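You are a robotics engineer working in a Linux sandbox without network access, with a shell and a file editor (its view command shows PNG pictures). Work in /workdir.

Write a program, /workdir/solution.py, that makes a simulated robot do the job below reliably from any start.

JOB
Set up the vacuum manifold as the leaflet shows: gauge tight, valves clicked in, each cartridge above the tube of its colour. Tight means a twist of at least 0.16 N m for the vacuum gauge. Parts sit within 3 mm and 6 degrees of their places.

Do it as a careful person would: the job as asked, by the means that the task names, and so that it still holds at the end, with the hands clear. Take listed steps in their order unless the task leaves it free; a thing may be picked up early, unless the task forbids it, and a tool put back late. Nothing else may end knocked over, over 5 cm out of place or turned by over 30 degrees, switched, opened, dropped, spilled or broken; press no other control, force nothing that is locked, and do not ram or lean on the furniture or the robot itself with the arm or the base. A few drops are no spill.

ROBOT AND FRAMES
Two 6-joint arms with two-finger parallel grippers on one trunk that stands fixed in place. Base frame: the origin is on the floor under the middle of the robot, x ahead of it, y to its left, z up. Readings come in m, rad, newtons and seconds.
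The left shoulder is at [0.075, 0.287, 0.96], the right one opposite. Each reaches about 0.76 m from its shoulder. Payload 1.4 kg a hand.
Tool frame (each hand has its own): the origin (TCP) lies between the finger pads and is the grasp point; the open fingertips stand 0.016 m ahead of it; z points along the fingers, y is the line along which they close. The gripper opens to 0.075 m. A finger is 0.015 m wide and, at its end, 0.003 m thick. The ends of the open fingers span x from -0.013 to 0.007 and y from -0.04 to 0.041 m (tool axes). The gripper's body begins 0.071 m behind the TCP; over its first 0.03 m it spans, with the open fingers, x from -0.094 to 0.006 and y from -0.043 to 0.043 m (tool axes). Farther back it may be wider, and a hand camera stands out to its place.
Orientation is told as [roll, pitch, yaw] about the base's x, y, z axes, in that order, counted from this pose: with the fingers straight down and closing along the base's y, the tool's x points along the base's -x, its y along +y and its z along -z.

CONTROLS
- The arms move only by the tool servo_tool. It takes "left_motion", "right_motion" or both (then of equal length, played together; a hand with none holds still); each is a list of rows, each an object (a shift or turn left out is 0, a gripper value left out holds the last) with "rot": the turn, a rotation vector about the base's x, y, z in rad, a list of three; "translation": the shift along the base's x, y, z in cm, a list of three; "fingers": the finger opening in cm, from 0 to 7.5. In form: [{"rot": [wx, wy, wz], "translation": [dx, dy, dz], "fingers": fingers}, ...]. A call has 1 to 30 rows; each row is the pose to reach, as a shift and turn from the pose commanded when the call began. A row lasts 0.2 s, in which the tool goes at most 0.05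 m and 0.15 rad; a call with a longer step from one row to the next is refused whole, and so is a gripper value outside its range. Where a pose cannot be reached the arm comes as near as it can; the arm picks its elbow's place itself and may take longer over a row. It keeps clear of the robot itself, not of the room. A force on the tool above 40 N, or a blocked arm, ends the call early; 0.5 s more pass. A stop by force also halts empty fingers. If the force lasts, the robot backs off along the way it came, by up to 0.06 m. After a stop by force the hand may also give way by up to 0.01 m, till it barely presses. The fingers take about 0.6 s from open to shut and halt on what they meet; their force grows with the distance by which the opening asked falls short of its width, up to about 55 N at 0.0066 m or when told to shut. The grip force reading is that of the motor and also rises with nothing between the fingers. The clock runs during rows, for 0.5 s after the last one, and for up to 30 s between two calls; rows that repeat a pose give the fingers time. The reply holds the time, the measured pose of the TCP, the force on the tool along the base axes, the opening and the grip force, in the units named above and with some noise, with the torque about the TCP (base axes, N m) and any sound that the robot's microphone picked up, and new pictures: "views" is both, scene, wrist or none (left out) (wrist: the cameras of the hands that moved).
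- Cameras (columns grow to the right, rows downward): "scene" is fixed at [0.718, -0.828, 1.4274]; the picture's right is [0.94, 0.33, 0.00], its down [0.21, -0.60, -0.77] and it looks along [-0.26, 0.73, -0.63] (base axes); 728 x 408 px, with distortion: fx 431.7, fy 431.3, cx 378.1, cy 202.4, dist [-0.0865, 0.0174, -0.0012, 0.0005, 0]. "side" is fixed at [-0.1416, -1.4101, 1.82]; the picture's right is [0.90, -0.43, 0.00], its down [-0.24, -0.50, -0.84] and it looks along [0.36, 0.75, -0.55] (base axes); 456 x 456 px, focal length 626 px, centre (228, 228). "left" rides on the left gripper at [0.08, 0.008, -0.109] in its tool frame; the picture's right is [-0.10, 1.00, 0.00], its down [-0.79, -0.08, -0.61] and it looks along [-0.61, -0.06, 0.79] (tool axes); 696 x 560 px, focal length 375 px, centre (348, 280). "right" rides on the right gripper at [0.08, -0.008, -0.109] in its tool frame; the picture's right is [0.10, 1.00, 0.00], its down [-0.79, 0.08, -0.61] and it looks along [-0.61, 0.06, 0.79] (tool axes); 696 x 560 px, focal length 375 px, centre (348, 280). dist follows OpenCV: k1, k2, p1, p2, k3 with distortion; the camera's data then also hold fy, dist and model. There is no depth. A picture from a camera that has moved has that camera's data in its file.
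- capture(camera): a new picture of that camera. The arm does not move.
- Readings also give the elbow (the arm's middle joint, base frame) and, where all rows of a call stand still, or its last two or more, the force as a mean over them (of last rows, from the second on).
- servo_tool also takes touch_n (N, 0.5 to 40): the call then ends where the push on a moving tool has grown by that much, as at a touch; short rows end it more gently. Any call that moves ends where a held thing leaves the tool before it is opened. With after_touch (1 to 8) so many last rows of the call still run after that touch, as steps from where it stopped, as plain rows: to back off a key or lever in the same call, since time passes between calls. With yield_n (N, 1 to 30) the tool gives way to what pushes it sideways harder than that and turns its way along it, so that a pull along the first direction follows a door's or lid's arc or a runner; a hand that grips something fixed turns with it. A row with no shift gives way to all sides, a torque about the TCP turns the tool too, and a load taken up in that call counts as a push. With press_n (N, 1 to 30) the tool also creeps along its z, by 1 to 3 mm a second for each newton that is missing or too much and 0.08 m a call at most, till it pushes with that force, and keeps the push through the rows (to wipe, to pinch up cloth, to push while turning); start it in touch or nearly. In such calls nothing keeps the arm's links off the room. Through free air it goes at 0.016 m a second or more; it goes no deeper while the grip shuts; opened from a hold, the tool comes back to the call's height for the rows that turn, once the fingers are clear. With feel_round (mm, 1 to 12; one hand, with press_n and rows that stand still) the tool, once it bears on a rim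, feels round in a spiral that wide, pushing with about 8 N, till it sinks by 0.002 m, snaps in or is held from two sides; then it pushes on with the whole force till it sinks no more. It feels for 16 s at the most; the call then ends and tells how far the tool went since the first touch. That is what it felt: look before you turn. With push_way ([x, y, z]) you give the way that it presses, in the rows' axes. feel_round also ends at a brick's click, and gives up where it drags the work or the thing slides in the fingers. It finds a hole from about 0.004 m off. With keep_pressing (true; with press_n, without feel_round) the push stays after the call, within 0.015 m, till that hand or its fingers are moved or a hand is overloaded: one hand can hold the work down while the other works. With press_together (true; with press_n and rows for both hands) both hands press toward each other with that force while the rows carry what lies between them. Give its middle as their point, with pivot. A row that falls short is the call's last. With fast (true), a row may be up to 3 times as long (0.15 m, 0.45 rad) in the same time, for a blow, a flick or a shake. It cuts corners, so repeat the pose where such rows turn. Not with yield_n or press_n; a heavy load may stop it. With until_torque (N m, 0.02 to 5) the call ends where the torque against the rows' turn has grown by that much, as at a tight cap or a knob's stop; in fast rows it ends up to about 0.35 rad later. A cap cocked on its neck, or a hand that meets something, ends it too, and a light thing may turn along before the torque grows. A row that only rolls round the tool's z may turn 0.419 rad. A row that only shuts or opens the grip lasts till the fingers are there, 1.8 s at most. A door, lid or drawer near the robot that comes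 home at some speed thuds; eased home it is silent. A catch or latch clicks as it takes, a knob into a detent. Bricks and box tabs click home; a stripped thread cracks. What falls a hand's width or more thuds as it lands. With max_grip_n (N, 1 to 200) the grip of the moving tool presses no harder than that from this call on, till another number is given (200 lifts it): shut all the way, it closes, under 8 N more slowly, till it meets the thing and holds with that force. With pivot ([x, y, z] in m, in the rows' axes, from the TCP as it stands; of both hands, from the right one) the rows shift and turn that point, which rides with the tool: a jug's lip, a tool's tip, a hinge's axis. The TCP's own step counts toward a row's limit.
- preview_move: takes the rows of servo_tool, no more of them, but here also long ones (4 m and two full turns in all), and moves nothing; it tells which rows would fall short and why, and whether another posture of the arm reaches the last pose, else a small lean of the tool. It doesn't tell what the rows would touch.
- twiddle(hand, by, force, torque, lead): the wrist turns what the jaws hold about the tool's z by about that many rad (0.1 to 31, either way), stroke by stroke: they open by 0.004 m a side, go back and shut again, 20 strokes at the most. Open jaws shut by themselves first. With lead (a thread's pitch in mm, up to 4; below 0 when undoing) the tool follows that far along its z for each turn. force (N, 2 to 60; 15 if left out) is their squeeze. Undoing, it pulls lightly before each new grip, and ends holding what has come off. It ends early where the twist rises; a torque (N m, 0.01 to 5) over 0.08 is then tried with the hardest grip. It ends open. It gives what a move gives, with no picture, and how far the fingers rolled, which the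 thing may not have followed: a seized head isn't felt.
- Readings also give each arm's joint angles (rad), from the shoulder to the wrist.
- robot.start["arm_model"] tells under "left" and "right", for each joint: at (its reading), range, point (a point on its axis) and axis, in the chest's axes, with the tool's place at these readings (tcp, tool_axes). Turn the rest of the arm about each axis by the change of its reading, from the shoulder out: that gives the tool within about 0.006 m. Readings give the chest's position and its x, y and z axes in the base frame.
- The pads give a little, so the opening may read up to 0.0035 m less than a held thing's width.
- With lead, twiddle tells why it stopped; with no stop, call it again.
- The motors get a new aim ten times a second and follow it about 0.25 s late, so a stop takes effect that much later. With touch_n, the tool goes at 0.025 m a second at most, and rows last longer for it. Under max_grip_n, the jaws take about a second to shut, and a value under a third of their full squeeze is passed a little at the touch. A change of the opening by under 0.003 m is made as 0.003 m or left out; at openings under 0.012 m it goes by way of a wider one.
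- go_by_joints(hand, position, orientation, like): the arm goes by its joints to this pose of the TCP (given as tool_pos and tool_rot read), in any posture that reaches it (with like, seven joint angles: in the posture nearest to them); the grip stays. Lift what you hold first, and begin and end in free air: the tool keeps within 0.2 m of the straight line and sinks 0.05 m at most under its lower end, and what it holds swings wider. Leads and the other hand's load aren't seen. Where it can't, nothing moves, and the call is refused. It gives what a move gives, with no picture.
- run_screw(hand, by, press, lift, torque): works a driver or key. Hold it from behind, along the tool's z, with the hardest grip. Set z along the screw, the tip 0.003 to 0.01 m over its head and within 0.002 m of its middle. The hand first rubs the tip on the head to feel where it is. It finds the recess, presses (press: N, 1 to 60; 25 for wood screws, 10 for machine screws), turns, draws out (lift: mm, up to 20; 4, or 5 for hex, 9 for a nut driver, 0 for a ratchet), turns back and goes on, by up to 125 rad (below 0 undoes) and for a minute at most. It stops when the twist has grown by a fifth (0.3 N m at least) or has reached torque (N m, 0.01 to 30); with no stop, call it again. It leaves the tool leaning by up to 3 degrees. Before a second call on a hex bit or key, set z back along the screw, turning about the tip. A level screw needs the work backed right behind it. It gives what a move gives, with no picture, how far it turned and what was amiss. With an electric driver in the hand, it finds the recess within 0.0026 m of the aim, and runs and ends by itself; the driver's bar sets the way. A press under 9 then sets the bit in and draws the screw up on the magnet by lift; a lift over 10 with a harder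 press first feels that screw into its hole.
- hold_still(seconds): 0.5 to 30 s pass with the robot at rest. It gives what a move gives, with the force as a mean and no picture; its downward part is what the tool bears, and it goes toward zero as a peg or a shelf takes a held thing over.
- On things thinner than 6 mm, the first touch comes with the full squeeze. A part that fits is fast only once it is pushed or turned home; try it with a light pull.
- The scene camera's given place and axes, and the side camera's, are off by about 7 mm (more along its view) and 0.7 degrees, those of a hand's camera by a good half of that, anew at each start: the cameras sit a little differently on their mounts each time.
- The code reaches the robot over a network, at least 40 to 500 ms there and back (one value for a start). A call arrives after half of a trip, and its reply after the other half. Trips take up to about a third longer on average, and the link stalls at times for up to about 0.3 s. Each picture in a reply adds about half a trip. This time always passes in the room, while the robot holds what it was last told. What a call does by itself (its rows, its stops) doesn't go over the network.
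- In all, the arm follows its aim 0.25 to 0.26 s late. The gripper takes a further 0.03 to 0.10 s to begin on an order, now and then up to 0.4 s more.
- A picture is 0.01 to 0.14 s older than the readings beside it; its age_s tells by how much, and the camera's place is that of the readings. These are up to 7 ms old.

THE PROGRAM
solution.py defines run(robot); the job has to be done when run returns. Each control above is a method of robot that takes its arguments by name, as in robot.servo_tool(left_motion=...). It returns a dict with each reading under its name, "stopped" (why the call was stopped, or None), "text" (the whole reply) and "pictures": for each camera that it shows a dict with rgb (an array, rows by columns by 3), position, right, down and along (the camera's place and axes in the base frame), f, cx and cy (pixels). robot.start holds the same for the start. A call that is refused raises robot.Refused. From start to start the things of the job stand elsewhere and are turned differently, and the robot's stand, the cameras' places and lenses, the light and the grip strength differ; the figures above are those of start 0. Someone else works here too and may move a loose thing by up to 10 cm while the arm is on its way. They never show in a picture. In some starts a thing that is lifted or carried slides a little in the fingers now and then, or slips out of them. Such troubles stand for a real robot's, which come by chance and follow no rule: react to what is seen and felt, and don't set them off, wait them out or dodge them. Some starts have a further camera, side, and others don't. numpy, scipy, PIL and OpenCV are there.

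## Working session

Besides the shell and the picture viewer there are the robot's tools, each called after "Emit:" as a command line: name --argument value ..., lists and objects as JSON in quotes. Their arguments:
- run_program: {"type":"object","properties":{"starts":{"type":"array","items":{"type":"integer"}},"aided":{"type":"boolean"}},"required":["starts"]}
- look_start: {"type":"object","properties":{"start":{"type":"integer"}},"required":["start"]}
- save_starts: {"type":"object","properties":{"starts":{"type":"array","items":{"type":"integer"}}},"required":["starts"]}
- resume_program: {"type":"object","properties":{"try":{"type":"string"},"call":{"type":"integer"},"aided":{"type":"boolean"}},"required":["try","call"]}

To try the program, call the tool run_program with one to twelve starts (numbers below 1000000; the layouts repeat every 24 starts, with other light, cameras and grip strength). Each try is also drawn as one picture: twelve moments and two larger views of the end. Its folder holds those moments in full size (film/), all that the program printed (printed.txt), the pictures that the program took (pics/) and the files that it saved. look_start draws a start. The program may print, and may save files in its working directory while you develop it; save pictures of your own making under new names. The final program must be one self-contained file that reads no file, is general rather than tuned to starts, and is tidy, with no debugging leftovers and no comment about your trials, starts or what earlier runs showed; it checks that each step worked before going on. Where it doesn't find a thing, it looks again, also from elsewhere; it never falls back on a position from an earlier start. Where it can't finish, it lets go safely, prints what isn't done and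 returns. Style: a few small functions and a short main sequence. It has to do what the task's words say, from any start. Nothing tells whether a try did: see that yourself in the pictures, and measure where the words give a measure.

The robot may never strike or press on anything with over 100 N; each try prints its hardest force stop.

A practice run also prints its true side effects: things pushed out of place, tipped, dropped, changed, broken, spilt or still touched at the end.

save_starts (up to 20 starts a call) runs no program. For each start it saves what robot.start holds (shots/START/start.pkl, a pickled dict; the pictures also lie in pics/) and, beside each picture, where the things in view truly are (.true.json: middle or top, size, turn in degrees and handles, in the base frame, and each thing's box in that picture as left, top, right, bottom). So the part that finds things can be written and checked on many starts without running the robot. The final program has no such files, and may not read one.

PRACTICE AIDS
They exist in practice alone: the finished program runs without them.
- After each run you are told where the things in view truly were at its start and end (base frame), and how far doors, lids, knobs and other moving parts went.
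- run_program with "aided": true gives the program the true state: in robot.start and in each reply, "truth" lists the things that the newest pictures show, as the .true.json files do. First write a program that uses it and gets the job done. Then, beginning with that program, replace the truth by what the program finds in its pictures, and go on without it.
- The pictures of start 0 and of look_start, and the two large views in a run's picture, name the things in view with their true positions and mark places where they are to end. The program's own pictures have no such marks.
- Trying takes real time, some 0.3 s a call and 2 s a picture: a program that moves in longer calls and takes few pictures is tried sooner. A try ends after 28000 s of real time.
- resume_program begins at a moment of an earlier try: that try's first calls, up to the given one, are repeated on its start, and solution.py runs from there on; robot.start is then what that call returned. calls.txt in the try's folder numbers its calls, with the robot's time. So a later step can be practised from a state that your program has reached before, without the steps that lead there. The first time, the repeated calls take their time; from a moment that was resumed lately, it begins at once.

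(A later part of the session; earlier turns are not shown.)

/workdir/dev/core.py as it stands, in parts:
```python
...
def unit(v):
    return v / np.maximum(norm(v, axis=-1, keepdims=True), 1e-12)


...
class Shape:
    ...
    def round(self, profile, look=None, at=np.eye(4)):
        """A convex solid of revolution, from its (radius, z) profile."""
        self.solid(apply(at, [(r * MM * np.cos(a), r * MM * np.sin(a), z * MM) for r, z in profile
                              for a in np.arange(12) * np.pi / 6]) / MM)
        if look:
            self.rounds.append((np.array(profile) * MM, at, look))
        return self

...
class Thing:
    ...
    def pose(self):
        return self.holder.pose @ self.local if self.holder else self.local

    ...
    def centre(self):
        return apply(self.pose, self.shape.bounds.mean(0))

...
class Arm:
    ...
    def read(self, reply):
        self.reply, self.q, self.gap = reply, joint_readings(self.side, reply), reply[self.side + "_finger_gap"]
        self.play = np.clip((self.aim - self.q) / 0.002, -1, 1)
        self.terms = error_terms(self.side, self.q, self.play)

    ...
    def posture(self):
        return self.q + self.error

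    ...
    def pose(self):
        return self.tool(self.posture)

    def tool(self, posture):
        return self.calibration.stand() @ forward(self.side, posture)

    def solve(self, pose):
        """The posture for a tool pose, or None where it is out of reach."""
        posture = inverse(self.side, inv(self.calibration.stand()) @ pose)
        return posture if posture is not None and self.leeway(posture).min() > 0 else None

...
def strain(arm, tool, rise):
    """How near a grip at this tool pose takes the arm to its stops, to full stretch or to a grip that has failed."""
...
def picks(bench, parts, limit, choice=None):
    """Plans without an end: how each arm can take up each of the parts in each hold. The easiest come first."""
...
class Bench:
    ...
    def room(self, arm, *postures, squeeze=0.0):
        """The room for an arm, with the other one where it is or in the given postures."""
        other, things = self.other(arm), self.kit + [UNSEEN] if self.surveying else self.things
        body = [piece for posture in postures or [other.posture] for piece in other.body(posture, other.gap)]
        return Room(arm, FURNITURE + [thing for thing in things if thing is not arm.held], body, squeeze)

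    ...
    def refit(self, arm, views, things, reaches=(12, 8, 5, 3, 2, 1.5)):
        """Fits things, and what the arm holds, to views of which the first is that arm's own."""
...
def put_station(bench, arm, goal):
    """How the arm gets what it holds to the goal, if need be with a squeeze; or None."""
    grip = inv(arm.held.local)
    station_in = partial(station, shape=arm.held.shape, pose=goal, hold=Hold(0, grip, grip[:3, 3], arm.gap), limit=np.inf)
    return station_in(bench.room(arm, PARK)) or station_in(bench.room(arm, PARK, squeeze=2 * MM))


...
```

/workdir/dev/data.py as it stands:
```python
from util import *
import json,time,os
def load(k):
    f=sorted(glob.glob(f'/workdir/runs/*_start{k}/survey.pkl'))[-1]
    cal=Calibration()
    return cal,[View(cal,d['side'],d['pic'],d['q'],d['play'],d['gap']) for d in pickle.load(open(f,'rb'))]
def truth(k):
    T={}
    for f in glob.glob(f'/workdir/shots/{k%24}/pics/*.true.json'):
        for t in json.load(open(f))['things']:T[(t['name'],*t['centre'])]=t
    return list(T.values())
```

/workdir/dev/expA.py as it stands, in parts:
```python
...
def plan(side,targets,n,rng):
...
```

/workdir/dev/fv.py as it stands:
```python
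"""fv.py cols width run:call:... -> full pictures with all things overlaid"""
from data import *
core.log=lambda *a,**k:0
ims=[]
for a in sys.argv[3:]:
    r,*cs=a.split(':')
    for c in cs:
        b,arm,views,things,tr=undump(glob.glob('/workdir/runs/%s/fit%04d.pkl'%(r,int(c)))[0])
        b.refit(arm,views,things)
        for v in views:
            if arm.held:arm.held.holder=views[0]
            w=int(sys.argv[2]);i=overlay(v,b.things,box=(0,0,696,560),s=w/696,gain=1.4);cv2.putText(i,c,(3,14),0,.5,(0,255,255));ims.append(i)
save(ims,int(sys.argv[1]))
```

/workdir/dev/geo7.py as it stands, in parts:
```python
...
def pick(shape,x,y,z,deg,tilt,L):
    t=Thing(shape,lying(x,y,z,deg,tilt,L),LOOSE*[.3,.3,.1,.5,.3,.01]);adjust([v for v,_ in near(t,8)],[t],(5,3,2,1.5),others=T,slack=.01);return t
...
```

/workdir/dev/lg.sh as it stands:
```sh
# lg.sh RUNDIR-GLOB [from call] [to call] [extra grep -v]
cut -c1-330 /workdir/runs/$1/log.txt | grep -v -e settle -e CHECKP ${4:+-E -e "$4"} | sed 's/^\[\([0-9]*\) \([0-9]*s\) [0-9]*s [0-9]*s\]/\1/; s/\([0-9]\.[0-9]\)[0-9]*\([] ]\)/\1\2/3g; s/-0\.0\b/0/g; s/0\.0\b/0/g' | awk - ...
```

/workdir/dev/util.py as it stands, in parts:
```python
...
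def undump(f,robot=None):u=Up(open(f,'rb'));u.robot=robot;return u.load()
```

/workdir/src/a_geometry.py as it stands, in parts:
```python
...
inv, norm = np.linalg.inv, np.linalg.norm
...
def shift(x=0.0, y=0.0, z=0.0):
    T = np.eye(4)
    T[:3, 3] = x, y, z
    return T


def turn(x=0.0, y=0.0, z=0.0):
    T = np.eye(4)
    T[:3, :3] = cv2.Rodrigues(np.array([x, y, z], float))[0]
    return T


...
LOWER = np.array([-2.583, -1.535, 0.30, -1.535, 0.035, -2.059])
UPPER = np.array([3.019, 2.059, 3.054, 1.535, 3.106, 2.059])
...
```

View /workdir/v/a.png

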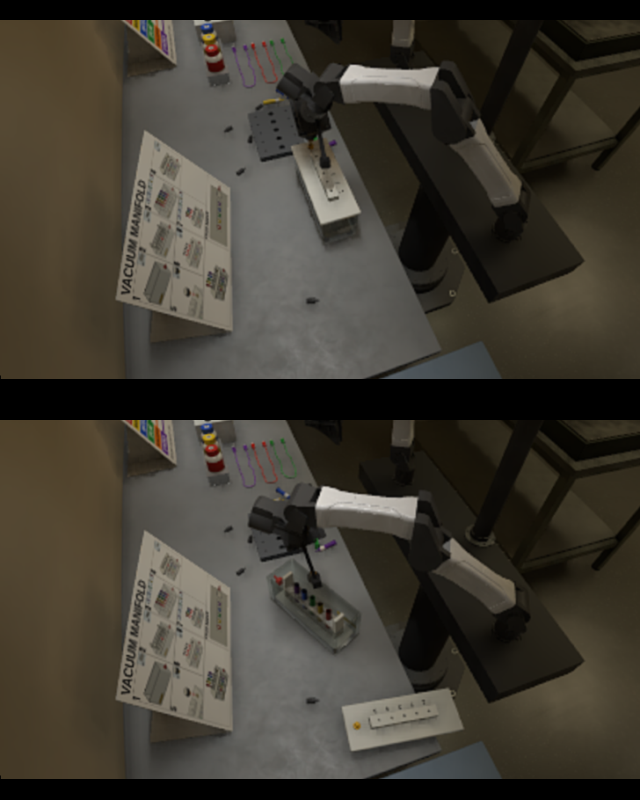

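```bash
cd /workdir; sed -n 1,145p src/a_geometry.py; cd dev; cat > t.py <<'E'
from data import *
core.log=lambda *a,**k:0
b,arm,views,things,tr=undump('/workdir/runs/040_start17/fit0279.pkl')
b.refit(arm,views,things)
cover=things[0]
put=put_station(b,arm,cover.pose@shift(.11,0,.042))
print(arm.posture.round(2),LOWER,UPPER)
for a in np.arange(-1.1,1.15,.1):
    p=arm.solve(put.part@turn(z=a)@inv(put.part)@put.tool)
    print(round(a,1),None if p is None else p.round(2))
E
OMP_NUM_THREADS=1 python3 t.py
```

```text
"""Sets up the vacuum manifold with both arms, guided by the hand cameras."""
import itertools
from collections import Counter, namedtuple
from contextlib import suppress
from functools import cached_property, partial
from operator import itemgetter

import cv2
import numpy as np
from scipy.sparse.csgraph import dijkstra
from scipy.spatial import ConvexHull
from scipy.spatial.distance import cdist
from scipy.spatial.transform import Rotation

MM = 0.001
TABLE = 0.74
UP = np.array([0.0, 0.0, 1.0])
inv, norm = np.linalg.inv, np.linalg.norm


# ---------------------------------------------------------------- poses

def shift(x=0.0, y=0.0, z=0.0):
    T = np.eye(4)
    T[:3, 3] = x, y, z
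    return T


def turn(x=0.0, y=0.0, z=0.0):
    T = np.eye(4)
    T[:3, :3] = cv2.Rodrigues(np.array([x, y, z], float))[0]
    return T


def frame(x_axis, z_axis, origin):
    z = unit(z_axis)
    y = unit(np.cross(z, x_axis))
    T = shift(*origin)
    T[:3, :3] = np.column_stack([np.cross(y, z), y, z])
    return T


def unit(v):
    return v / np.maximum(norm(v, axis=-1, keepdims=True), 1e-12)


def apply(T, points):
    return np.asarray(points) @ T[:3, :3].T + T[:3, 3]


def rotvec(T):
    return Rotation.from_matrix(T[:3, :3]).as_rotvec()


def nudge(six):
    return shift(*six[:3]) @ turn(*six[3:])


def blend(A, B, part):
    origin = A[:3, 3] + part * (B[:3, 3] - A[:3, 3])
    return shift(*origin) @ turn(*part * rotvec(B @ inv(A))) @ shift(*-A[:3, 3]) @ A


def adjoint(T):
    """Turns a small motion (shift, turn) in the axes of T into one in the base frame."""
    R = T[:3, :3]
    return np.block([[R, np.cross(T[:3, 3], R.T).T], [np.zeros((3, 3)), R]])


def heading(v):
    return np.arctan2(v[1], v[0])


# ---------------------------------------------------------------- kinematics

SIGN = {"left": 1, "right": -1}
LOWER = np.array([-2.583, -1.535, 0.30, -1.535, 0.035, -2.059])
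UPPER = np.array([3.019, 2.059, 3.054, 1.535, 3.106, 2.059])
STIFFNESS = np.array([80.0, 80.0, 80.0, 10.0, 10.0, 10.0])
UPPER_ARM, FOREARM, WRIST, HAND = 0.264, (0.245, 0.06), 0.074, (0.044, 0.1663)
LINK_MASSES = ((1, 1.4, (0, 0, 0.13)), (2, 1.0, (0.12, 0, 0.055)), (3, 0.45, (0, 0, -0.05)),
               (4, 0.4, (0, 0, -0.02)), (6, 0.75, (-0.035, 0, -0.09)))
DOWN = np.diag([-1.0, 1.0, -1.0, 1.0])


def shoulder(side):
    return np.array([0.06, 0.3 * SIGN[side], 0.96])


def links(side, q):
    """The frames of the six joints and of the tool."""
    s, half = SIGN[side], np.pi / 2
    steps = (shift(*shoulder(side)) @ turn(z=-s * q[0]), shift(x=0.02) @ turn(y=q[1]),
             shift(z=UPPER_ARM) @ turn(y=q[2] - half), shift(FOREARM[0], 0, FOREARM[1]) @ turn(y=q[3] - half),
             shift(z=-WRIST) @ turn(x=s * (q[4] - half)), turn(z=s * q[5]), shift(-HAND[0], 0, -HAND[1]) @ DOWN)
    return list(itertools.accumulate(steps, np.matmul))


def forward(side, q):
    return links(side, q)[-1]


def inverse(side, T):
    """The joint angles for a tool pose, or None where it is out of reach."""
    s = SIGN[side]
    w = T[:3, 3] - HAND[0] * T[:3, 0] - HAND[1] * T[:3, 2] - shoulder(side)
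    M = turn(z=-heading(w)) @ T @ DOWN
    pitch = np.arctan2(M[0, 2], M[2, 2])
    r, z = np.hypot(w[0], w[1]) - 0.02 + WRIST * np.sin(pitch), w[2] + WRIST * np.cos(pitch)
    a, b = UPPER_ARM, np.hypot(*FOREARM)
    cosine = (r * r + z * z - a * a - b * b) / (2 * a * b)
    if abs(cosine) > 1:
        return None
    bend = np.arccos(cosine)
    q2 = np.arctan2(r, z) - np.arctan2(b * np.sin(bend), a + b * cosine)
    q3 = bend + heading(FOREARM)
    return np.array([-s * heading(w), q2, q3, pitch - q2 - q3 + np.pi,
                     np.pi / 2 - s * np.arcsin(np.clip(M[1, 2], -1, 1)), s * np.arctan2(M[1, 0], M[1, 1])])


def screws(side, q):
    """The motion (shift at the base's origin, turn) that each joint gives; one column a joint."""
    s, frames = SIGN[side], links(side, q)
    local = ((0, 0, -s), (0, 1, 0), (0, 1, 0), (0, 1, 0), (s, 0, 0), (0, 0, s))
    axes = np.array([T[:3, :3] @ axis for T, axis in zip(frames, local)])
    return np.hstack([np.cross([T[:3, 3] for T in frames[:6]], axes), axes]).T


def torques(side, q, force, point):
    return screws(side, q).T @ np.r_[force, np.cross(point, force)]


def gravity(side, q):
    frames, S, load = links(side, q), screws(side, q), np.zeros(6)
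    for link, mass, centre in LINK_MASSES:
        x, y, _ = apply(frames[link], centre)
        load[:link + 1] += 9.81 * mass * (S.T @ [0, 0, -1, -y, x, 0])[:link + 1]
    return load


def joint_readings(side, reply):
    """The joint angles of a reply, made finer by the tool's position."""
    q = np.delete(reply[side + "_joint angles"], 2)
    tip, S = forward(side, q)[:3, 3], screws(side, q)
    return q + np.linalg.lstsq(S[:3] + np.cross(S[3:].T, tip).T, reply[side + "_tool_pos"] - tip, rcond=None)[0]
[ 0.72  0.71  1.19  0.75  1.12 -0.67] [-2.583 -1.535  0.3   -1.535  0.035 -2.059] [3.019 2.059 3.054 1.535 3.106 2.059]
-1.1 None
-1.0 None
-0.9 None
-0.8 None
-0.7 None
-0.6 [ 0.67  1.14  0.45  1.45  0.88 -1.41]
-0.5 [ 0.67  0.99  0.74  1.22  0.89 -1.28]
-0.4 [ 0.67  0.9   0.92  1.06  0.92 -1.15]
-0.3 [ 0.68  0.83  1.05  0.92  0.95 -1.02]
-0.2 [ 0.69  0.77  1.16  0.8   0.99 -0.9 ]
-0.1 [ 0.7   0.72  1.25  0.7   1.04 -0.79]
0.0 [ 0.71  0.68  1.32  0.61  1.09 -0.67]
0.1 [ 0.72  0.65  1.38  0.53  1.15 -0.57]
0.2 [ 0.74  0.62  1.43  0.47  1.22 -0.47]
0.3 [ 0.75  0.6   1.47  0.42  1.28 -0.37]
0.4 [ 0.77  0.59  1.5   0.39  1.35 -0.27]
0.5 [ 0.78  0.58  1.52  0.36  1.43 -0.18]
0.6 [ 0.8   0.57  1.53  0.35  1.5  -0.09]
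0.7 [0.82 0.57 1.54 0.34 1.58 0.  ]
0.8 [0.84 0.57 1.53 0.35 1.65 0.09]
0.9 [0.85 0.58 1.52 0.37 1.73 0.18]
1.0 [0.87 0.59 1.49 0.4  1.8  0.28]
1.1 [0.89 0.61 1.46 0.44 1.87 0.37]
```

```bash
cd /workdir; grep -E "TROUBLE|END" runs/040_start21/log.txt | cut -c1-200| head -30; bash dev/lg.sh 040_start21 0 2000 "lowered|line up|neighbour|in hand|twist|press" | grep -E "found|plan|swept|set down|stock|grip|spot" | cut -c1-200 | tail -70
```

```text
[53 148s 486s 64s] TROUBLE Astray the rack isn't where it was @ spot<approach<grasp<take<fetch<mount<assemble<persist
[275 734s 1280s 121s] TROUBLE Astray the cover has slipped out of the hand @ play_rows<follow<swing<<genexpr><travel<set_down<relocate<fetch<mount<assemble<persist
[650 1731s 2713s 216s] TROUBLE Astray the right arm was stopped: stopped in row 4 (right hand): the held thing left the tool; the commanded pose is now the measured one @ play_rows<grip<grasp<take<rel
[699 1849s 2865s 227s] TROUBLE Astray no hand gets at the valve @ relocate<fetch<mount<assemble<persist
[751 1985s 3022s 241s] TROUBLE Astray no hand gets at the valve @ relocate<fetch<mount<assemble<persist
[799 2116s 3175s 257s] TROUBLE Astray no hand gets at the valve @ relocate<fetch<mount<assemble<persist
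[850 2254s 3331s 272s] TROUBLE Astray no hand gets at the valve @ relocate<fetch<mount<assemble<persist
[900 2390s 3482s 286s] TROUBLE Astray no hand gets at the valve @ relocate<fetch<mount<assemble<persist
[950 2524s 3640s 299s] TROUBLE Astray no hand gets at the valve @ relocate<fetch<mount<assemble<persist
[1004 2665s 3818s 317s] TROUBLE Astray no hand gets at the valve @ relocate<fetch<mount<assemble<persist
[1053 2801s 4010s 333s] TROUBLE Astray no hand gets at the valve @ relocate<fetch<mount<assemble<persist
[1097 2924s 4180s 348s] TROUBLE Astray no hand gets at the valve @ relocate<fetch<mount<assemble<persist
[1143 3052s 4355s 365s] TROUBLE Astray no hand gets at the valve @ relocate<fetch<mount<assemble<persist
[1185 3177s 4458s 379s] TROUBLE Astray no hand gets at the valve @ relocate<fetch<mount<assemble<persist
[1265 3433s 4696s 409s] END (red cartridge yellow cartridge green cartridge blue cartridge purple cartridge valve)
337 set down cover [0.44 0.323 0.7]
337 plan cover left 10.6 [-40 0 43] 1.8 4.11
339 spot 0.87 374 [-0.54 0.7 0] [0 0 0.2]
344 grip 26.3 [-0.42 0.3 0.2]
368 plan gauge left 0.56 [0 0 22] 0.33 0.15
370 spot 0.83 158 [-0.4 1.3 0] [0 0 0]
373 grip 35 [-0.075 -0.355 0]
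459 plan valve right 1.95 [0 0 21] 1.15 0.23
461 spot 1 60 [-1 1.2 0] [0 0.001 -0.1]
466 grip 13.4 [0.68 0.1 -0.4]
486 plan valve left 0.24 [0 0 24] 0.082 0.16
489 spot 1 42 [2.8 -2.3 0] [0 0 0]
492 grip 12.7 [0.5 1.1 -1]
499 plan valve right 4.55 [0 0 21] 1.15 2.77
501 spot 0.98 60 [-1.7 1.1 0] [-0 0 -3]
504 grip 13.4 [0.941 0.1 -0.5]
523 plan valve left 0.36 [0 0 24] 0.02 0.34
526 spot 1 44 [3.5 -2.1 0] [-0 0 0]
530 grip 12.6 [-0.48 0.5 -0.5]
537 plan valve right 3.69 [0 0 21] 0.62 0.71
539 spot 1 43 [-0.8 -1.3 0] [-0 0 0.8]
542 grip 13.3 [1.1 0.6 -1]
566 plan valve left 0.44 [0 0 24] 0.082 0.36
571 spot 0.95 42 [0.4 -2.9 0] [0 0 -0]
574 grip 12.7 [-0.167 -0.5 -0.9]
581 plan valve right 5.79 [0 0 21] 3.45 1.83
583 spot 0.81 54 [-1.3 -0.1 0] [0 -0 0.1]
586 grip 12.7 [0.5 -1.3 -0.7]
594 set down valve [0.396 -0.432 0.7]
594 plan valve right 3.07 [0 0 21] 1.15 0.98
596 spot 1 60 [2.7 1.2 0] [0 0 0.3]
600 grip 13.3 [-0.238 -0.5 -0.4]
627 plan valve left 0.25 [0 0 24] 0.082 0.17
631 spot 1 42 [2.9 -3 0] [-0.001 0 0]
635 grip 12.7 [0.1 0.6 -1]
642 plan valve right 16.12 [0 0 21] 1.15 14.05
644 spot 0.92 58 [-1.1 -2.8 0] [-0 0 -1.5]
650 TROUBLE Astray the right arm was stopped: stopped in row 4 (right hand): the held thing left the tool; the commanded pose is now the measured one @ play_rows<grip<grasp<take<relocate<fetch<mount<a
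699 found valve 0.71 [0.721 0 0.7] -0 [27.5 -1.5 0]
699 stock 22 missing ()
751 found valve 0.81 [0.72 0 0.7] -0 [-0.9 0 0]
751 stock 25 missing ()
799 found valve 0.63 [0.72 0 0.7] -0 [-0.5 1.3 -0]
799 stock 23 missing ()
850 found valve 0.78 [0.721 0 0.7] -0 [1.5 -0.2 -0]
850 stock 24 missing ()
900 found valve 0.87 [0.721 0 0.7] -0 [0.2 0.1 0]
900 stock 24 missing ()
950 found valve 0.83 [0.721 0 0.7] -0 [-0.6 -1.4 0.1]
950 stock 24 missing ()
1004 found valve 0.73 [0.721 0 0.7] -0 [-0.1 -0.1 0]
1004 stock 26 missing ()
1053 found valve 0.87 [0.722 0 0.7] 0 [1.3 0.6 0]
1053 stock 23 missing ()
1097 found valve 0.68 [0.722 0 0.7] 0 [-0.2 0.7 0]
1097 stock 21 missing ()
1143 found valve 0.68 [0.719 0 0.7] 0 [-2.2 -2 0.1]
1143 stock 22 missing ()
1185 found valve 0.66 [0.722 0 0.7] 0 [2.5 1.5 -0]
1185 stock 20 missing ()
1186 plan tank left 0.84 [-108 -47.5 50] 0.3 0.48
1188 spot 0.65 206 [-2 -0 0] [-0.002 0 0.2]
1202 plan tank right 0.43 [108 -47.5 50] 0.2 0.18
1204 spot 0.67 203 [-0.5 1.8 -0] [0 0 0.1]
1216 plan tank left 0.72 [-108 -47.5 50] 0.2 0.47
1218 spot 0.59 188 [-1.1 0.7 -0] [0 0 0.5]
1232 plan tank left 0.49 [108 -47.5 50] 0 0.4
1234 spot 0.68 180 [-1.8 -1 -0] [0 0 -0.3]
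1248 plan tank left 0.54 [-108 -47.5 50] 0.2 0.29
1250 spot 0.62 188 [-2 -0.9 0] [0 0 0]
```

```bash
cd /workdir/dev; OMP_NUM_THREADS=1 python3 fv.py 2 696 040_start21:644; cat > t.py <<'E'
from data import *
core.log=lambda *a,**k:0
b,arm,views,things,tr=undump('/workdir/runs/040_start21/fit0644.pkl')
b.refit(arm,views,things)
v=things[0]
print(v.centre,v.pose[:3,2],[ (t['name'],t['centre'],t['yaw']) for t in tr if 'valve' in t['name']])
print(arm.pose.round(2),arm.posture.round(2))
for a in b.arms:a.failed=[]
for p in picks(b,[v],60)[:12]:
    q=p.room.arm.solve(p.pick.tool)
    print(p.room.arm.side,round(p.cost,1),round(p.pick.cost,1),p.hold.point,p.pick.tool[:3,2].round(2),p.pick.tool[:3,1].round(2),round(p.pick.opening,3),round(p.pick.short,4),q.round(2),round(strain(p.room.arm,p.pick.tool,.025),1))
E
OMP_NUM_THREADS=1 python3 t.py; sed -n 1,88p ../src/c_parts.py
```

```text
[ 0.6936 -0.0584  0.7468] [ 0.104  -0.9946 -0.    ] [('flow valve', [0.416, 0.052, 0.881], 152.0), ('flow valve', [0.415, 0.112, 0.881], -135.0), ('flow valve', [0.416, 0.082, 0.881], -131.0)]
[[-0.03  0.84  0.54  0.67]
 [ 0.97 -0.1   0.2  -0.07]
 [ 0.22  0.53 -0.82  0.8 ]
 [ 0.    0.    0.    1.  ]] [0.27 1.2  0.91 0.43 1.52 1.9 ]
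right 13.3 12.2 [0.    0.    0.021] [ 0.54  0.18 -0.82] [ 0.84 -0.12  0.53] 0.031 0.0049 [0.28 1.45 0.55 0.54 1.54 1.93] 4.1


def finger(s):
    pad = [(x, s * y, z) for x, y, z in ((6, 0, 16), (6, 2.2, 16), (-4, 0, 16), (-4, 2.2, 16), (6.5, 0.6, -15),
                                         (6.5, 7.5, -15), (-28, 0.6, -15), (-28, 7.5, -15))]
    middle = [(x, s * y, z) for x, y, z in ((6.5, 0.6, -15), (6.5, 7.5, -15), (-28, 0.6, -15), (-28, 7.5, -15),
                                            (7, 2, -42), (7, 21, -42), (-56, 2, -42), (-56, 21, -42))]
    root = [(x, s * y, z) for x, y, z in ((7, 2, -42), (7, 21, -42), (-56, 2, -42), (-56, 21, -42), (7, 2, -56), (7, 25, -56),
                                          (-94, 2, -54), (-94, 25, -54), (7, 2, -71), (7, 25, -71), (-94, 2, -71), (-94, 25, -71))]
    return Shape().solid(pad, "dark").solid(middle).solid(root)


FINGERS = {s: finger(s) for s in (1, -1)}
PALM = Shape().box((-94, 7), (-43, 43), (-92, -62))
LINKS = {6: Shape().box((-97, 9), (-46, 46), (-95, -60)).round([(34, -198), (34, -92)], at=shift(-44 * MM))
         .solid([(x, y, z) for x, z in ((88, -97), (104, -119), (83, -135), (67, -114)) for y in (-30, 30)])
         .box((-15, 75), (-13, 13), (-125, -109))
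         .solid([(x, y, z) for x, z in ((7, -36), (-50, -36), (-94, -54), (-94, -62), (7, -62)) for y in (-20, 20)]),
         3: Shape().box((-45, 58), (-40, 40), (-112, 36)).box((30, 92), (-32, 32), (-106, -42)),
         2: Shape().box((-40, 245), (-42, 42), (-10, 95))}
MOUNTS = {side: frame(np.array([-0.0975 * s, 0.9952, 0]), np.array([-0.6087, -0.0597 * s, 0.7912]), (0.08, 0.008 * s, -0.109))
          for side, s in SIGN.items()}
COLOURS = ("red", "yellow", "green", "blue", "purple")
PLACES = np.arange(-60, 61, 30)


def tank_shape():
    tank, nozzle = Shape("tank", clear=True), shift(z=41.7 * MM) @ turn(y=np.pi / 2)
    tank.box((-130, 130), (-47.5, 47.5), (0, 11)).box((-116, -43), (-47.7, -47.5), (16, 31), "yellow")
    tank.wires((-130, 130), (-47.5, 47.5), (5, 109)).wires((-122, 122), (-39.5, 39.5), (11, 109))
    for s in (1, -1):
        tank.box((-130, 130), (s * 39.5, s * 47.5), (0, 109)).box((s * 122, s * 130), (-47.5, 47.5), (0, 109))
        tank.ring(s * 116.2, 33.6, 3, 9.4, "dark").ring(s * 116.2, -33.6, 3, 9.4, "dark")
    return tank.round([(10.8, 130), (10.8, 142)], "red", nozzle).round([(3.7, 142), (3.7, 160)], "red", nozzle)


def rack_shape():
    rack = Shape("rack").box((-120.5, 120.5), (-38, 38), (0, 3.6), "light", bevel=6)
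    rack.box((-90, 90), (-16, 16), (46, 52), "any").box((-85, 85), (-15, 15), (3.6, 10), "any")
    rack.box((90, 100), (-16, 16), (3.6, 92), "any").box((-100, -90), (-16, 16), (3.6, 92), "any")
    for x in PLACES:
        rack.ring(x, 0, 52, 8.3, "any")
    return rack


def cover_shape():
    cover, stud = Shape("cover").box((-135, 135), (-52.5, 52.5), (26, 34), "light"), shift(110 * MM)
    cover.box((-80, 80), (-13, 13), (34, 51), "any").box((-121, 121), (-38.5, 38.5), (0, 26))
    for x in PLACES:
        cover.ring(x, 0, 51, 2.55, "dark")
    return cover.round([(7.9, 34), (7.9, 42)], "yellow", stud).round([(3.9, 42), (3.9, 50.5)], "yellow", stud)


def stand_shape():
    stand = Shape("stand").box((-105, 105), (-75, 75), (0, 20), "any", bevel=2)
    for x, y in STAND_HOLES:
        stand.ring(x, y, 20, 2.5, "dark")
    return stand


def tube_shape(colour):
    return Shape(colour + " tube").round([(3, 0), (6, 2.5), (7.9, 7), (8, 78)], colour)


def cartridge_shape(colour):
    cartridge = Shape(colour + " cartridge").round([(1, 0), (2.2, 1.5), (2.3, 10)], colour)
    cartridge.round([(6.1, 10.2), (7.05, 14.7)], colour).round([(7.05, 14.7), (7.05, 30.7)], "light")
    return cartridge.round([(7.05, 30.7), (7.05, 71.3)], colour).round([(9.8, 71.3), (9.8, 73)], colour)


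def leaflet_shape():
    sheet = Shape("leaflet").solid([(x, y, z) for x, z in ((0, 0), (175, 300), (240, 0)) for y in (-211, 211)])
    face, foot, slope = np.array([-0.87, 0, 0.5]), np.array([0, 211, 3]) * MM, np.array([50, 0, 87]) * MM
    sheet.lines.append((foot, foot * (1, -1, 1), np.array([face, -UP]), "light"))
    for corner in foot, foot * (1, -1, 1):
        sheet.lines.append((corner, corner + slope, np.array([face, 0.3 * unit(corner) - face]), "light"))
    return sheet


STAND_HOLES = list(itertools.product(range(-80, 81, 40), (-52, 52)))
TANK, RACK, COVER, STAND, LEAFLET = tank_shape(), rack_shape(), cover_shape(), stand_shape(), leaflet_shape()
TUBES, CARTRIDGES = [tube_shape(c) for c in COLOURS], [cartridge_shape(c) for c in COLOURS]
VALVE = Shape("valve").round([(1, 0), (2.2, 1.5), (2.35, 9)], "dark").round([(6.8, 9.1), (6.8, 31)], "dark")
SLIM = [*TUBES, *CARTRIDGES, VALVE]
GAUGE = (Shape("gauge").round([(8.4, 0), (8.4, 14)], "yellow").round([(17.8, 14), (17.8, 29)], "dark")
         .ring(0, 0, 30, 16.3, "light"))
KIT = [COVER, RACK, TANK, STAND, LEAFLET, GAUGE, *TUBES, *CARTRIDGES, *[VALVE] * 5]
SLOTS = [shift(x * MM, 0, 4 * MM) for x in range(-80, 81, 40)]
```

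View /workdir/v/a.png

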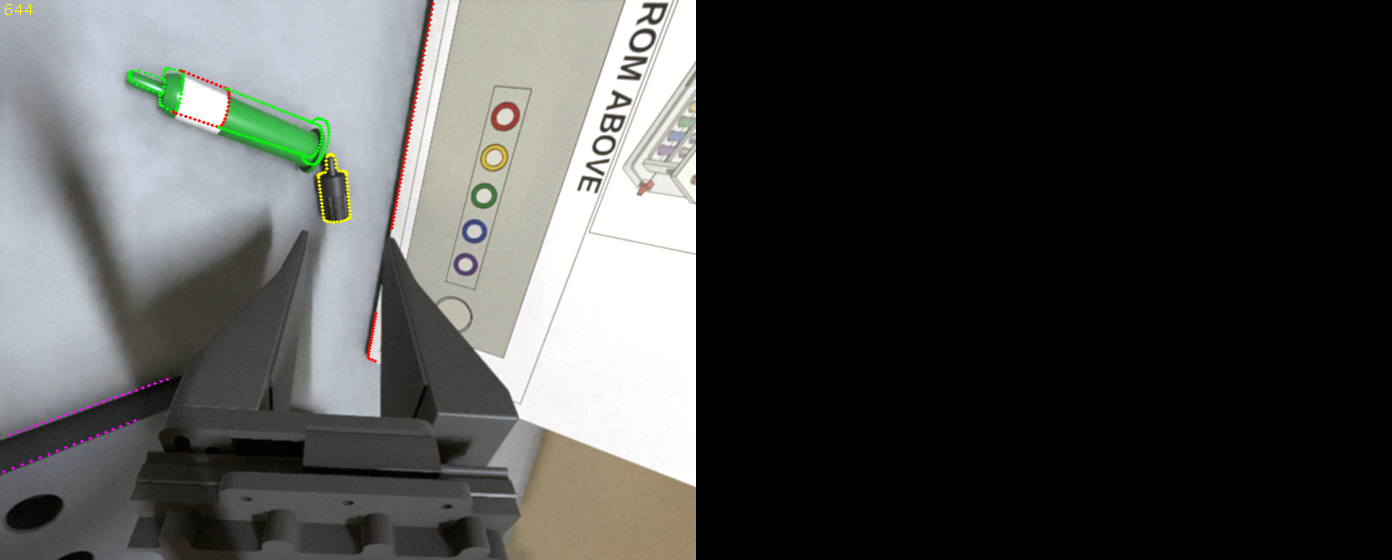

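```bash
cd /workdir/dev; cat grips.py; OMP_NUM_THREADS=1 python3 grips.py 040 > /tmp/g040.txt; wc -l /tmp/g040.txt; head -5 /tmp/g040.txt
```

```text
from data import *
import re
for r in sorted(glob.glob('/workdir/runs/%s_*'%sys.argv[1])):
    L=open(r+'/log.txt').read().split('\n');out=[]
    for i,l in enumerate(L):
        if (m:=re.match(r'\[(\d+) [^]]*\] spot',l)):
            n=int(m[1]);plan=L[i-1].split('] ',1)[1]
            if not('valve' in plan or 'cartridge' in plan) or 'plan' not in plan:continue
            nxt=next(x for x in L[i+1:] if 'settle [' not in x).split('] ',1)[1]
            st=[x.split('settle ')[1] for x in itertools.takewhile(lambda x:'settle [' in x,L[i+1:])]
            b,arm,views,things,tr=undump(r+'/fit%04d.pkl'%n);p=things[0]
            if p.pose[2,2]>.9:continue
            y=arm.pose[:3,1];a=p.pose[:3,2];yaw=np.degrees(np.arcsin(abs(unit(y[:2])@unit(a[:2]))));roll=np.degrees(np.arcsin(abs(y[2])))
            ok=nxt.startswith('grip') and abs(float(nxt.split()[1])-14)<4
            print(r[-2:].strip('t'),n,p.shape.name[-9:][:3],'yaw %d roll %d open %d'%(round(yaw),round(roll),arm.gap/MM),'OK' if ok else 'BAD',nxt[:38],'' if ok else st[-1:],'' if ok else plan[-28:])
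153 /tmp/g040.txt
1 387 val yaw 14 roll 0 open 33 BAD   neighbour stand 0.71 279 [-0.1 1.1 - [] ight 4.85 [0 0 21] 0.62 1.75
1 433 val yaw 0 roll 0 open 21 BAD   neighbour yellow cartridge 0.58 162  [] ight 4.48 [0 0 21] 0.62 2.25
1 480 val yaw 0 roll 0 open 27 BAD   neighbour stand 0.91 209 [2 -1.1 -0] [] ight 1.99 [0 0 21] 1.65 0.12
1 495 val yaw 0 roll 1 open 27 BAD   neighbour green cartridge 0.15 138 [ [] ight 1.87 [0 0 24] 0.33 0.37
1 527 val yaw 0 roll 8 open 20 BAD   neighbour stand 0.75 134 [-2 -0.1 -0 [] e right 4.09 [0 0 21] 1.65 2
```

```bash
cd /workdir/dev; cat > grips.py <<'E'
from data import *
import re
for r in sorted(glob.glob('/workdir/runs/%s_*'%sys.argv[1])):
    L=open(r+'/log.txt').read().split('\n');out=[]
    for i,l in enumerate(L):
        if (m:=re.match(r'\[(\d+) [^]]*\] spot',l)):
            n=int(m[1]);plan=L[i-1].split('] ',1)[1]
            if not('valve' in plan or 'cartridge' in plan) or 'plan' not in plan:continue
            nxt=next(x for x in L[i+1:] if 'settle [' not in x and 'neighbour' not in x).split('] ',1)[1]
            b,arm,views,things,tr=undump(r+'/fit%04d.pkl'%n);p=things[0]
            if p.pose[2,2]>.9:continue
            y=arm.pose[:3,1];a=p.pose[:3,2];yaw=np.degrees(np.arcsin(abs(unit(y[:2])@unit(a[:2]))));roll=np.degrees(np.arcsin(abs(y[2])))
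            ok=nxt.startswith('grip') and (abs(float(nxt.split()[1])-14)<4 or abs(float(nxt.split()[1])-30)<4)
            print(r[-2:].strip('t'),n,p.shape.name[-9:][:3],'yaw %d roll %d open %d'%(round(yaw),round(roll),arm.gap/MM),'cost',plan.split()[-1],p.centre[:2].round(2),'OK' if ok else 'BAD '+nxt[:48])
E
OMP_NUM_THREADS=1 python3 grips.py 040 > /tmp/g040.txt; OMP_NUM_THREADS=1 python3 grips.py 036 > /tmp/g036.txt; grep -c OK /tmp/g040.txt; awk '$11>3.5 || /BAD/ || $7>=16' /tmp/g040.txt; echo; awk '$11>3.5 || /BAD/|| $7>=16' /tmp/g036.txt
```

```text
143
10 503 val yaw 13 roll 16 open 33 cost 3.47 [ 0.48 -0.35] OK
10 597 car yaw 1 roll 16 open 28 cost 2.35 [ 0.6  -0.12] OK
10 668 car yaw 13 roll 17 open 33 cost 3.07 [ 0.62 -0.2 ] BAD TROUBLE Trouble something holds the right arm ba
10 676 car yaw 15 roll 17 open 33 cost 2.88 [ 0.62 -0.2 ] OK
13 627 car yaw 14 roll 16 open 33 cost 3.19 [0.62 0.08] OK
13 683 car yaw 14 roll 16 open 32 cost 4.33 [ 0.6  -0.01] OK
15 458 val yaw 14 roll 16 open 33 cost 3.65 [ 0.56 -0.24] OK
17 79 car yaw 0 roll 8 open 20 cost 2.92 [ 0.44 -0.11] BAD TROUBLE Trouble the red cartridge lies otherwise
17 81 car yaw 14 roll 8 open 33 cost 6.94 [ 0.44 -0.11] OK
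20 372 val yaw 13 roll 16 open 33 cost 2.83 [ 0.35 -0.22] OK
20 900 car yaw 0 roll 25 open 28 cost 4.81 [ 0.62 -0.06] OK
21 644 val yaw 14 roll 32 open 30 cost 14.05 [ 0.7  -0.06] BAD STOP stopped in row 4 (right hand): the held thi
22 533 car yaw 14 roll 24 open 27 cost 7.5 [0.65 0.08] OK
22 548 val yaw 0 roll 33 open 27 cost 14.32 [0.64 0.01] BAD grip 0 [0.1 2.6 -0.1]
22 557 val yaw 0 roll 32 open 26 cost 18.21 [0.64 0.01] BAD TROUBLE Astray the valve isn't where it was @ sp
22 609 val yaw 34 roll 30 open 2 cost 0 [0.67 0.04] BAD swept valve [-0.025 -0.025 -0.013]
22 669 val yaw 56 roll 39 open 2 cost 0 [0.66 0.  ] BAD swept valve [-0.042 -0.017 -0.014]
22 726 val yaw 88 roll 34 open 2 cost 0 [ 0.65 -0.02] BAD swept valve [-0.045 0 -0.014]
22 784 val yaw 27 roll 8 open 40 cost 4.41 [ 0.62 -0.  ] OK
8 605 car yaw 15 roll 16 open 33 cost 4.7 [0.59 0.09] OK
8 723 car yaw 14 roll 16 open 33 cost 4.26 [ 0.58 -0.04] OK
9 482 val yaw 1 roll 0 open 20 cost 1.88 [ 0.34 -0.35] BAD TROUBLE Trouble the valve lies otherwise than it
9 579 car yaw 14 roll 16 open 33 cost 2.87 [ 0.28 -0.19] BAD STOP stopped in row 5 (right hand): the force on

0 380 val yaw 15 roll 24 open 27 cost 5.46 [0.66 0.3 ] BAD TROUBLE Astray the valve isn't where it was @ sp
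0 549 val yaw 0 roll 0 open 27 cost 1.15 [ 0.38 -0.44] BAD TROUBLE Astray the valve isn't where it was @ sp
0 794 car yaw 15 roll 17 open 27 cost 6 [ 0.59 -0.21] BAD TROUBLE Trouble something holds the right arm ba
0 801 car yaw 15 roll 24 open 33 cost 6.89 [ 0.59 -0.21] BAD TROUBLE Astray the blue cartridge isn't where it
0 853 car yaw 14 roll 16 open 26 cost 5.15 [ 0.59 -0.21] BAD TROUBLE NoWay the right arm can't reach that far
0 856 car yaw 15 roll 19 open 26 cost 4.14 [ 0.6  -0.21] BAD TROUBLE Astray the blue cartridge isn't where it
0 904 car yaw 16 roll 8 open 31 cost 5.38 [ 0.59 -0.21] BAD TROUBLE NoWay the right arm can't reach that far
0 906 car yaw 15 roll 8 open 26 cost 4.35 [ 0.6  -0.21] BAD TROUBLE Trouble something holds the right arm ba
0 913 car yaw 14 roll 17 open 26 cost 4.72 [ 0.6  -0.21] BAD TROUBLE Trouble something holds the right arm ba
11 456 val yaw 45 roll 8 open 53 cost 7.52 [ 0.58 -0.43] BAD grip 0 [4.2 -6.8 4.9]
11 465 val yaw 45 roll 8 open 53 cost 7.85 [ 0.58 -0.44] BAD grip 0 [1.1 -4.5 2.2]
11 475 val yaw 0 roll 8 open 26 cost 4 [ 0.59 -0.44] BAD TROUBLE Astray the valve isn't where it was @ sp
11 716 car yaw 15 roll 17 open 34 cost 2.8 [ 0.43 -0.5 ] BAD TROUBLE Trouble something holds the right arm ba
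11 723 car yaw 15 roll 16 open 34 cost 3.15 [ 0.43 -0.5 ] OK
12 579 val yaw 30 roll 15 open 35 cost 8.64 [ 0.36 -0.15] BAD TROUBLE Trouble something holds the right arm ba
12 586 val yaw 29 roll 1 open 41 cost 4.58 [ 0.5  -0.42] OK
12 746 val yaw 29 roll 16 open 34 cost 8.85 [ 0.36 -0.15] BAD TROUBLE Trouble something holds the right arm ba
12 753 val yaw 1 roll 16 open 20 cost 5.05 [ 0.36 -0.15] OK
12 768 val yaw 29 roll 8 open 41 cost 5.75 [ 0.37 -0.45] OK
12 808 val yaw 10 roll 19 open 1 cost 0 [ 0.46 -0.17] BAD swept valve [0.025 0.025 -0.014]
12 862 val yaw 24 roll 13 open 1 cost 0 [ 0.46 -0.17] BAD swept valve [0.025 0.025 -0.014]
12 916 val yaw 45 roll 8 open 53 cost 8.87 [ 0.47 -0.16] BAD grip 24 [1.1 2.9 -1.8]
12 926 val yaw 45 roll 0 open 47 cost 8.5 [ 0.47 -0.16] BAD TROUBLE Trouble something holds the right arm ba
12 933 val yaw 15 roll 8 open 32 cost 6.21 [ 0.47 -0.16] OK
12 981 car yaw 45 roll 0 open 52 cost 8.91 [ 0.57 -0.22] BAD grip 18.9 [17.7 5 6.6]
12 989 car yaw 0 roll 0 open 25 cost 4.2 [ 0.57 -0.22] BAD TROUBLE Astray the red cartridge isn't where it 
12 1039 car yaw 15 roll 16 open 33 cost 4.26 [ 0.58 -0.22] OK
14 408 val yaw 1 roll 0 open 26 cost 3.7 [ 0.35 -0.43] BAD TROUBLE Trouble something holds the right arm ba
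14 500 val yaw 45 roll 8 open 52 cost 10.06 [ 0.4  -0.28] BAD grip 23.8 [2.1 6.8 1.6]
14 508 val yaw 0 roll 1 open 25 cost 5.22 [ 0.35 -0.43] BAD TROUBLE Trouble something holds the right arm ba
14 515 val yaw 1 roll 0 open 25 cost 3.7 [ 0.35 -0.43] BAD TROUBLE Trouble something holds the right arm ba
14 522 val yaw 0 roll 0 open 25 cost 5.24 [ 0.35 -0.43] BAD TROUBLE Trouble something holds the right arm ba
14 529 val yaw 0 roll 1 open 25 cost 3.69 [ 0.35 -0.43] BAD TROUBLE Trouble something holds the right arm ba
14 536 val yaw 45 roll 0 open 46 cost 7.98 [ 0.35 -0.43] BAD grip 23.8 [0.504 0.1 -0.329]
14 545 val yaw 0 roll 1 open 25 cost 5.24 [ 0.35 -0.43] BAD TROUBLE Trouble something holds the right arm ba
19 524 val yaw 14 roll 16 open 33 cost 3.65 [ 0.56 -0.17] OK
19 564 val yaw 14 roll 16 open 33 cost 3.42 [ 0.56 -0.34] BAD TROUBLE NoWay the right arm can't reach that far
19 566 val yaw 15 roll 16 open 33 cost 2.84 [ 0.57 -0.34] OK
19 582 val yaw 29 roll 8 open 41 cost 4.11 [ 0.42 -0.45] OK
19 742 car yaw 0 roll 16 open 26 cost 2.9 [ 0.62 -0.21] OK
19 849 car yaw 1 roll 8 open 28 cost 0.66 [ 0.6  -0.24] BAD TROUBLE Astray the purple cartridge isn't where 
19 899 car yaw 15 roll 16 open 34 cost 3.34 [ 0.6  -0.17] OK
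3 530 val yaw 44 roll 0 open 54 cost 6.6 [0.61 0.01] OK
3 683 car yaw 16 roll 17 open 27 cost 5.33 [ 0.62 -0.36] BAD TROUBLE Astray the green cartridge isn't where i
3 735 car yaw 45 roll 0 open 54 cost 6.65 [ 0.6  -0.35] OK
3 815 car yaw 0 roll 8 open 20 cost 3.73 [ 0.43 -0.3 ] OK
4 446 val yaw 46 roll 8 open 54 cost 8.78 [ 0.48 -0.33] BAD grip 23.9 [0.8 -0.7 1.5]
5 474 val yaw 16 roll 32 open 31 cost 10.61 [ 0.69 -0.12] OK
5 647 car yaw 0 roll 0 open 27 cost 0.86 [ 0.45 -0.22] BAD grip 18.2 [0.214 -0.098 -0.076]
5 720 car yaw 0 roll 16 open 27 cost 2.43 [0.63 0.08] OK
5 772 car yaw 15 roll 16 open 34 cost 2.86 [ 0.54 -0.47] OK
6 324 val yaw 44 roll 7 open 54 cost 11.26 [ 0.59 -0.27] BAD grip 24.5 [-1.5 -5.8 4.1]
6 379 val yaw 31 roll 16 open 35 cost 5.16 [0.3  0.12] OK
6 419 val yaw 46 roll 0 open 54 cost 7.36 [ 0.59 -0.27] BAD grip 0 [2.5 -4.8 3.3]
6 426 val yaw 44 roll 0 open 53 cost 6.51 [ 0.59 -0.28] BAD grip 0 [-0.528 0.68 0.147]
6 435 val yaw 30 roll 0 open 41 cost 3.46 [ 0.6  -0.28] BAD grip 0 [0.3 -0.9 1.7]
6 445 val yaw 29 roll 7 open 42 cost 6.16 [ 0.6  -0.29] BAD TROUBLE Astray the valve isn't where it was @ sp
6 676 car yaw 0 roll 24 open 27 cost 4.75 [ 0.63 -0.04] OK
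7 528 val yaw 30 roll 16 open 35 cost 5.19 [ 0.44 -0.07] OK
7 597 val yaw 15 roll 8 open 34 cost 3.62 [ 0.41 -0.45] OK
7 705 car yaw 0 roll 0 open 28 cost 0.25 [ 0.42 -0.22] BAD TROUBLE Astray the green cartridge isn't where i
```

```bash
cd /workdir; grep -l "15.5\]" runs/*/log.txt | head; grep -h -A6 "plan valve.*15.5\]" runs/*/log.txt | grep -v settle | cut -c1-150 | head -40; cat dev/job.py; cat solution.py; cat dev/build.py; cat dev/fake.py | head -60
```

```text
runs/036_start0/log.txt
runs/036_start3/log.txt
runs/036_start6/log.txt
runs/040_start1/log.txt
runs/040_start13/log.txt
runs/040_start15/log.txt
runs/040_start2/log.txt
runs/040_start8/log.txt
[532 1369s 2221s 257s] plan valve right 9.31 [0 -5 15.5] 7.15 1.67
[534 1386s 2234s 257s] spot 0.98 64 [1.6 -1.1 -0] [-0 -0 0.215]
[539 1399s 2246s 257s] grip 30.8 [-0.6 0.2 1.3]
[541 1402s 2251s 258s] in hand 30.8 0.46 79 [5.1 0.1 -2] [0.8 18.1 -1.5]
--
[628 1633s 2555s 300s] plan valve right 10.73 [0 -5 15.5] 7.65 2.51
[630 1644s 2564s 300s] spot 0.88 43 [1.1 1.4 -0] [-0 -0 0.14]
[634 1654s 2573s 300s] grip 30.4 [0.4 1.8 1.1]
[636 1656s 2578s 300s] in hand 30.4 0.89 79 [1.5 -0.2 1.5] [-0.117 0.33 0.179]
[643 1672s 2602s 300s] set down valve [0.375 -0.456 0.747]
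--
[564 1553s 2406s 220s] plan valve left 8.51 [0 5 15.5] 7.15 1.03
[568 1577s 2424s 220s] spot 0.97 62 [-1 3 0] [0 -0 0.01]
[572 1589s 2433s 220s] grip 31 [1.3 0.5 0.5]
[574 1591s 2438s 221s] in hand 31 0.5 66 [4.5 7.1 -0] [1 28.6 -0.4]
[580 1607s 2459s 222s] set down valve [0.437 0.33 0.747]
--
[579 1542s 2417s 269s] plan valve right 11.8 [0 -5 15.5] 8.94 2.4
[581 1550s 2424s 269s] spot 0.99 30 [0.365 -0.933 -0] [-0.001 -0 -0.722]
[584 1557s 2430s 269s] grip 30.9 [-0.064 0.953 -0.242]
[586 1560s 2435s 270s] in hand 30.9 0.8 69 [-1.2 -1.2 -0.4] [3.1 0.2 -4.1]
[592 1572s 2452s 270s] set down valve [0.431 -0.397 0.747]
[592 1572s 2452s 271s] plan valve right 3.47 [0 0 21] 1.15 1.26
--
[589 1480s 2448s 191s] plan valve right 9.02 [0 5 15.5] 8.25 0.38
[591 1488s 2455s 191s] spot 0.98 47 [0.079 -0.097 -0.006] [-0 -0 0.448]
[591 1488s 2455s 191s]   neighbour stand 0.69 107 [0.9 -1.1 -0]
[591 1488s 2456s 191s]   neighbour purple cartridge 0.57 167 [0.307 -0.975 0.022]
--
[512 1287s 2153s 173s] plan valve left 8.14 [0 5 15.5] 7.65 0.15
[514 1315s 2173s 173s] spot 0.97 59 [0.6 -1.2 0] [-0 0 0.147]
[519 1328s 2186s 174s] grip 30.6 [0.718 0.168 0.485]
[521 1330s 2192s 174s] in hand 30.6 0.89 69 [0.25 -0.162 0.213] [-0.255 0.077 0.549]
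--
[571 1450s 2400s 197s] plan valve left 9.31 [0 -5 15.5] 7.15 1.26
[574 1475s 2420s 197s] spot 0.99 59 [-0.383 -0.557 0.001] [0 0 0.649]
[574 1475s 2420s 197s]   neighbour stand 0.65 154 [1.1 -0.3 0]
[577 1481s 2427s 197s] grip 30.4 [-0.8 0.4 1]
[579 1484s 2432s 197s] in hand 30.4 0.81 70 [1.2 -0.2 -0.3] [0.136 0.66 -0.151]
[585 1497s 2454s 197s] set down valve [0.429 0.374 0.747]
from harness import *
def tasks(b):
    for task in ((look_round,) if not b.surveys else ())+(assemble,empty_hands,push_back,park):persist(b,task)
    log('END',[t.shape.name for t in b.kit if not t.fast and t.shape not in (TANK,STAND,LEAFLET)])
def run(robot):tasks(begin(robot))
import sys;sys.path.insert(0,'/workdir/dev')
from job import run
"""build.py: core.py only; build.py NAME: stub for dev/NAME.py; build.py final: solution.py"""
import glob,sys,re
s=''.join(open(f).read() for f in sorted(glob.glob('/workdir/src/*.py')))
open('/workdir/dev/core.py','w').write(s)
if sys.argv[1:]==['final']:
    lines=[l for l in s.split('\n') if not re.match(r'\s*(log|keep)\(',l)]
    s='\n'.join(lines)
    s=re.sub(r'views := (\[bench\.look\(arm\)(, bench\.look\(other\))?\])',r'\1',s)
    compile(s,'s','exec');open('/workdir/solution.py','w').write(s)
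elif sys.argv[1:]:open('/workdir/solution.py','w').write(f"import sys;sys.path.insert(0,'/workdir/dev')\nfrom {sys.argv[1]} import run\n")
"""logic test without the simulator"""
from harness import *
import job,traceback
class Fake:
    def __init__(s,k):s.start=pickle.load(open(f'/workdir/shots/{k}/start.pkl','rb'))
S={}
def play_rows(a,aims,look=False,**o):
    S['t']+=.2*len(aims)+.7;S['p']+=look
    a.aim=np.array(aims[-1]);a.q=a.aim-a.bias
    if sys._getframe(2).f_code.co_name=="sinks" and sys._getframe(2).f_locals["push"]:a.q=inverse(a.side,shift(z=-.002)@forward(a.side,a.q))
    a.terms=error_terms(a.side,a.q,np.zeros(6));a.gap=a.opening if a.opening>0 else S.get('w',0) if not a.held else a.gap
    a.reply={a.side+'_ft_force':[0,0,0],a.side+'_wrist_torque':[0,0,.5*(a.opening==0)]};a.heard+='snap'*(sys._getframe(1).f_code.co_name=='press')
Arm.play_rows=play_rows
Bench.look=lambda b,a:a.play_rows([a.aim],True)
def rf(b,a,v,things,*x,**k):
    for t in things+[a.held]*bool(a.held):t.match=.9
Bench.refit=rf
core.fitted=lambda v,t,o:t
_w=core.way_in
def w(room,put,depth):
    r=_w(room,put,depth)
    if room.arm.held.shape is RACK:S['o'].append('T%d'%len(r))
    return r
core.way_in=w
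def ts(b):
    for t in b.kit:
        if t.lost and t.centre[2]>TABLE:t.lost=False
core.take_stock=ts
_g=core.approach
def g(b,plan):
    p=plan.part;S['w']=plan.hold.width;S['o'].append('%s%s%d'%(p.shape.name.split()[-1][:2],plan.room.arm.side[0].upper(),plan.cost))
    if plan.pick.cost>3.5:S['o'][-1]+='(%d:%s)'%(plan.pick.cost,','.join(t.shape.name.split()[-1][:2] for t in neighbours(b,p,.03)))
    if p.mounted:S['o'][-1]+='F%d'%plan.room.arm.strength(plan.pick.tool,inv(plan.hold.grip)[:3,3])
    return _g(b,plan)
core.approach=g
def lg(*a,trouble=None,**k):
    if a[0]=='set down':S['o'].append('v')
    if a[0]=='swept':S['o'].append('SWEPT%s'%(a[2].round(3),))
    if a[0]=='stroke':S['o'].append('S%d/%d'%a[1:])
    if trouble:
        S['o'].append('\n   !!%s @%s\n'%(trouble,'<'.join(f.name for f in traceback.extract_tb(trouble.__traceback__)[:1:-1])));S['f']+=1
        if S['f']==1:dump((S['b'],0),f'fail{S["k"]}.pkl')
        if S['f']>3:raise KeyError
core.log=lg
core.keep=lambda *a:0
core.print=lambda *a:0
_t=Bench.swing
def tr(b,arm,q):
    t=time.time()
    if not (r:=_t(b,arm,q)) and time.time()-t>.3:dump((b,arm,q),f'route{S["k"]}_{S["f"]}.pkl');S['o'].append('(noway%d)'%(time.time()-t))
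    return r
Bench.swing=tr
if __name__=='__main__':
  for k in map(int,sys.argv[1:]):
    b=stocked(Fake(k),k);S.update(t=0,o=[],p=0,f=0,b=b,k=k);t0=time.time()
    try:
        for task in assemble,empty_hands,push_back,park:persist(b,task)
    except KeyError:pass
    print(k,*S['o'],'sim %d pics %d cpu %d'%(S['t'],S['p'],time.time()-t0),flush=True)
```

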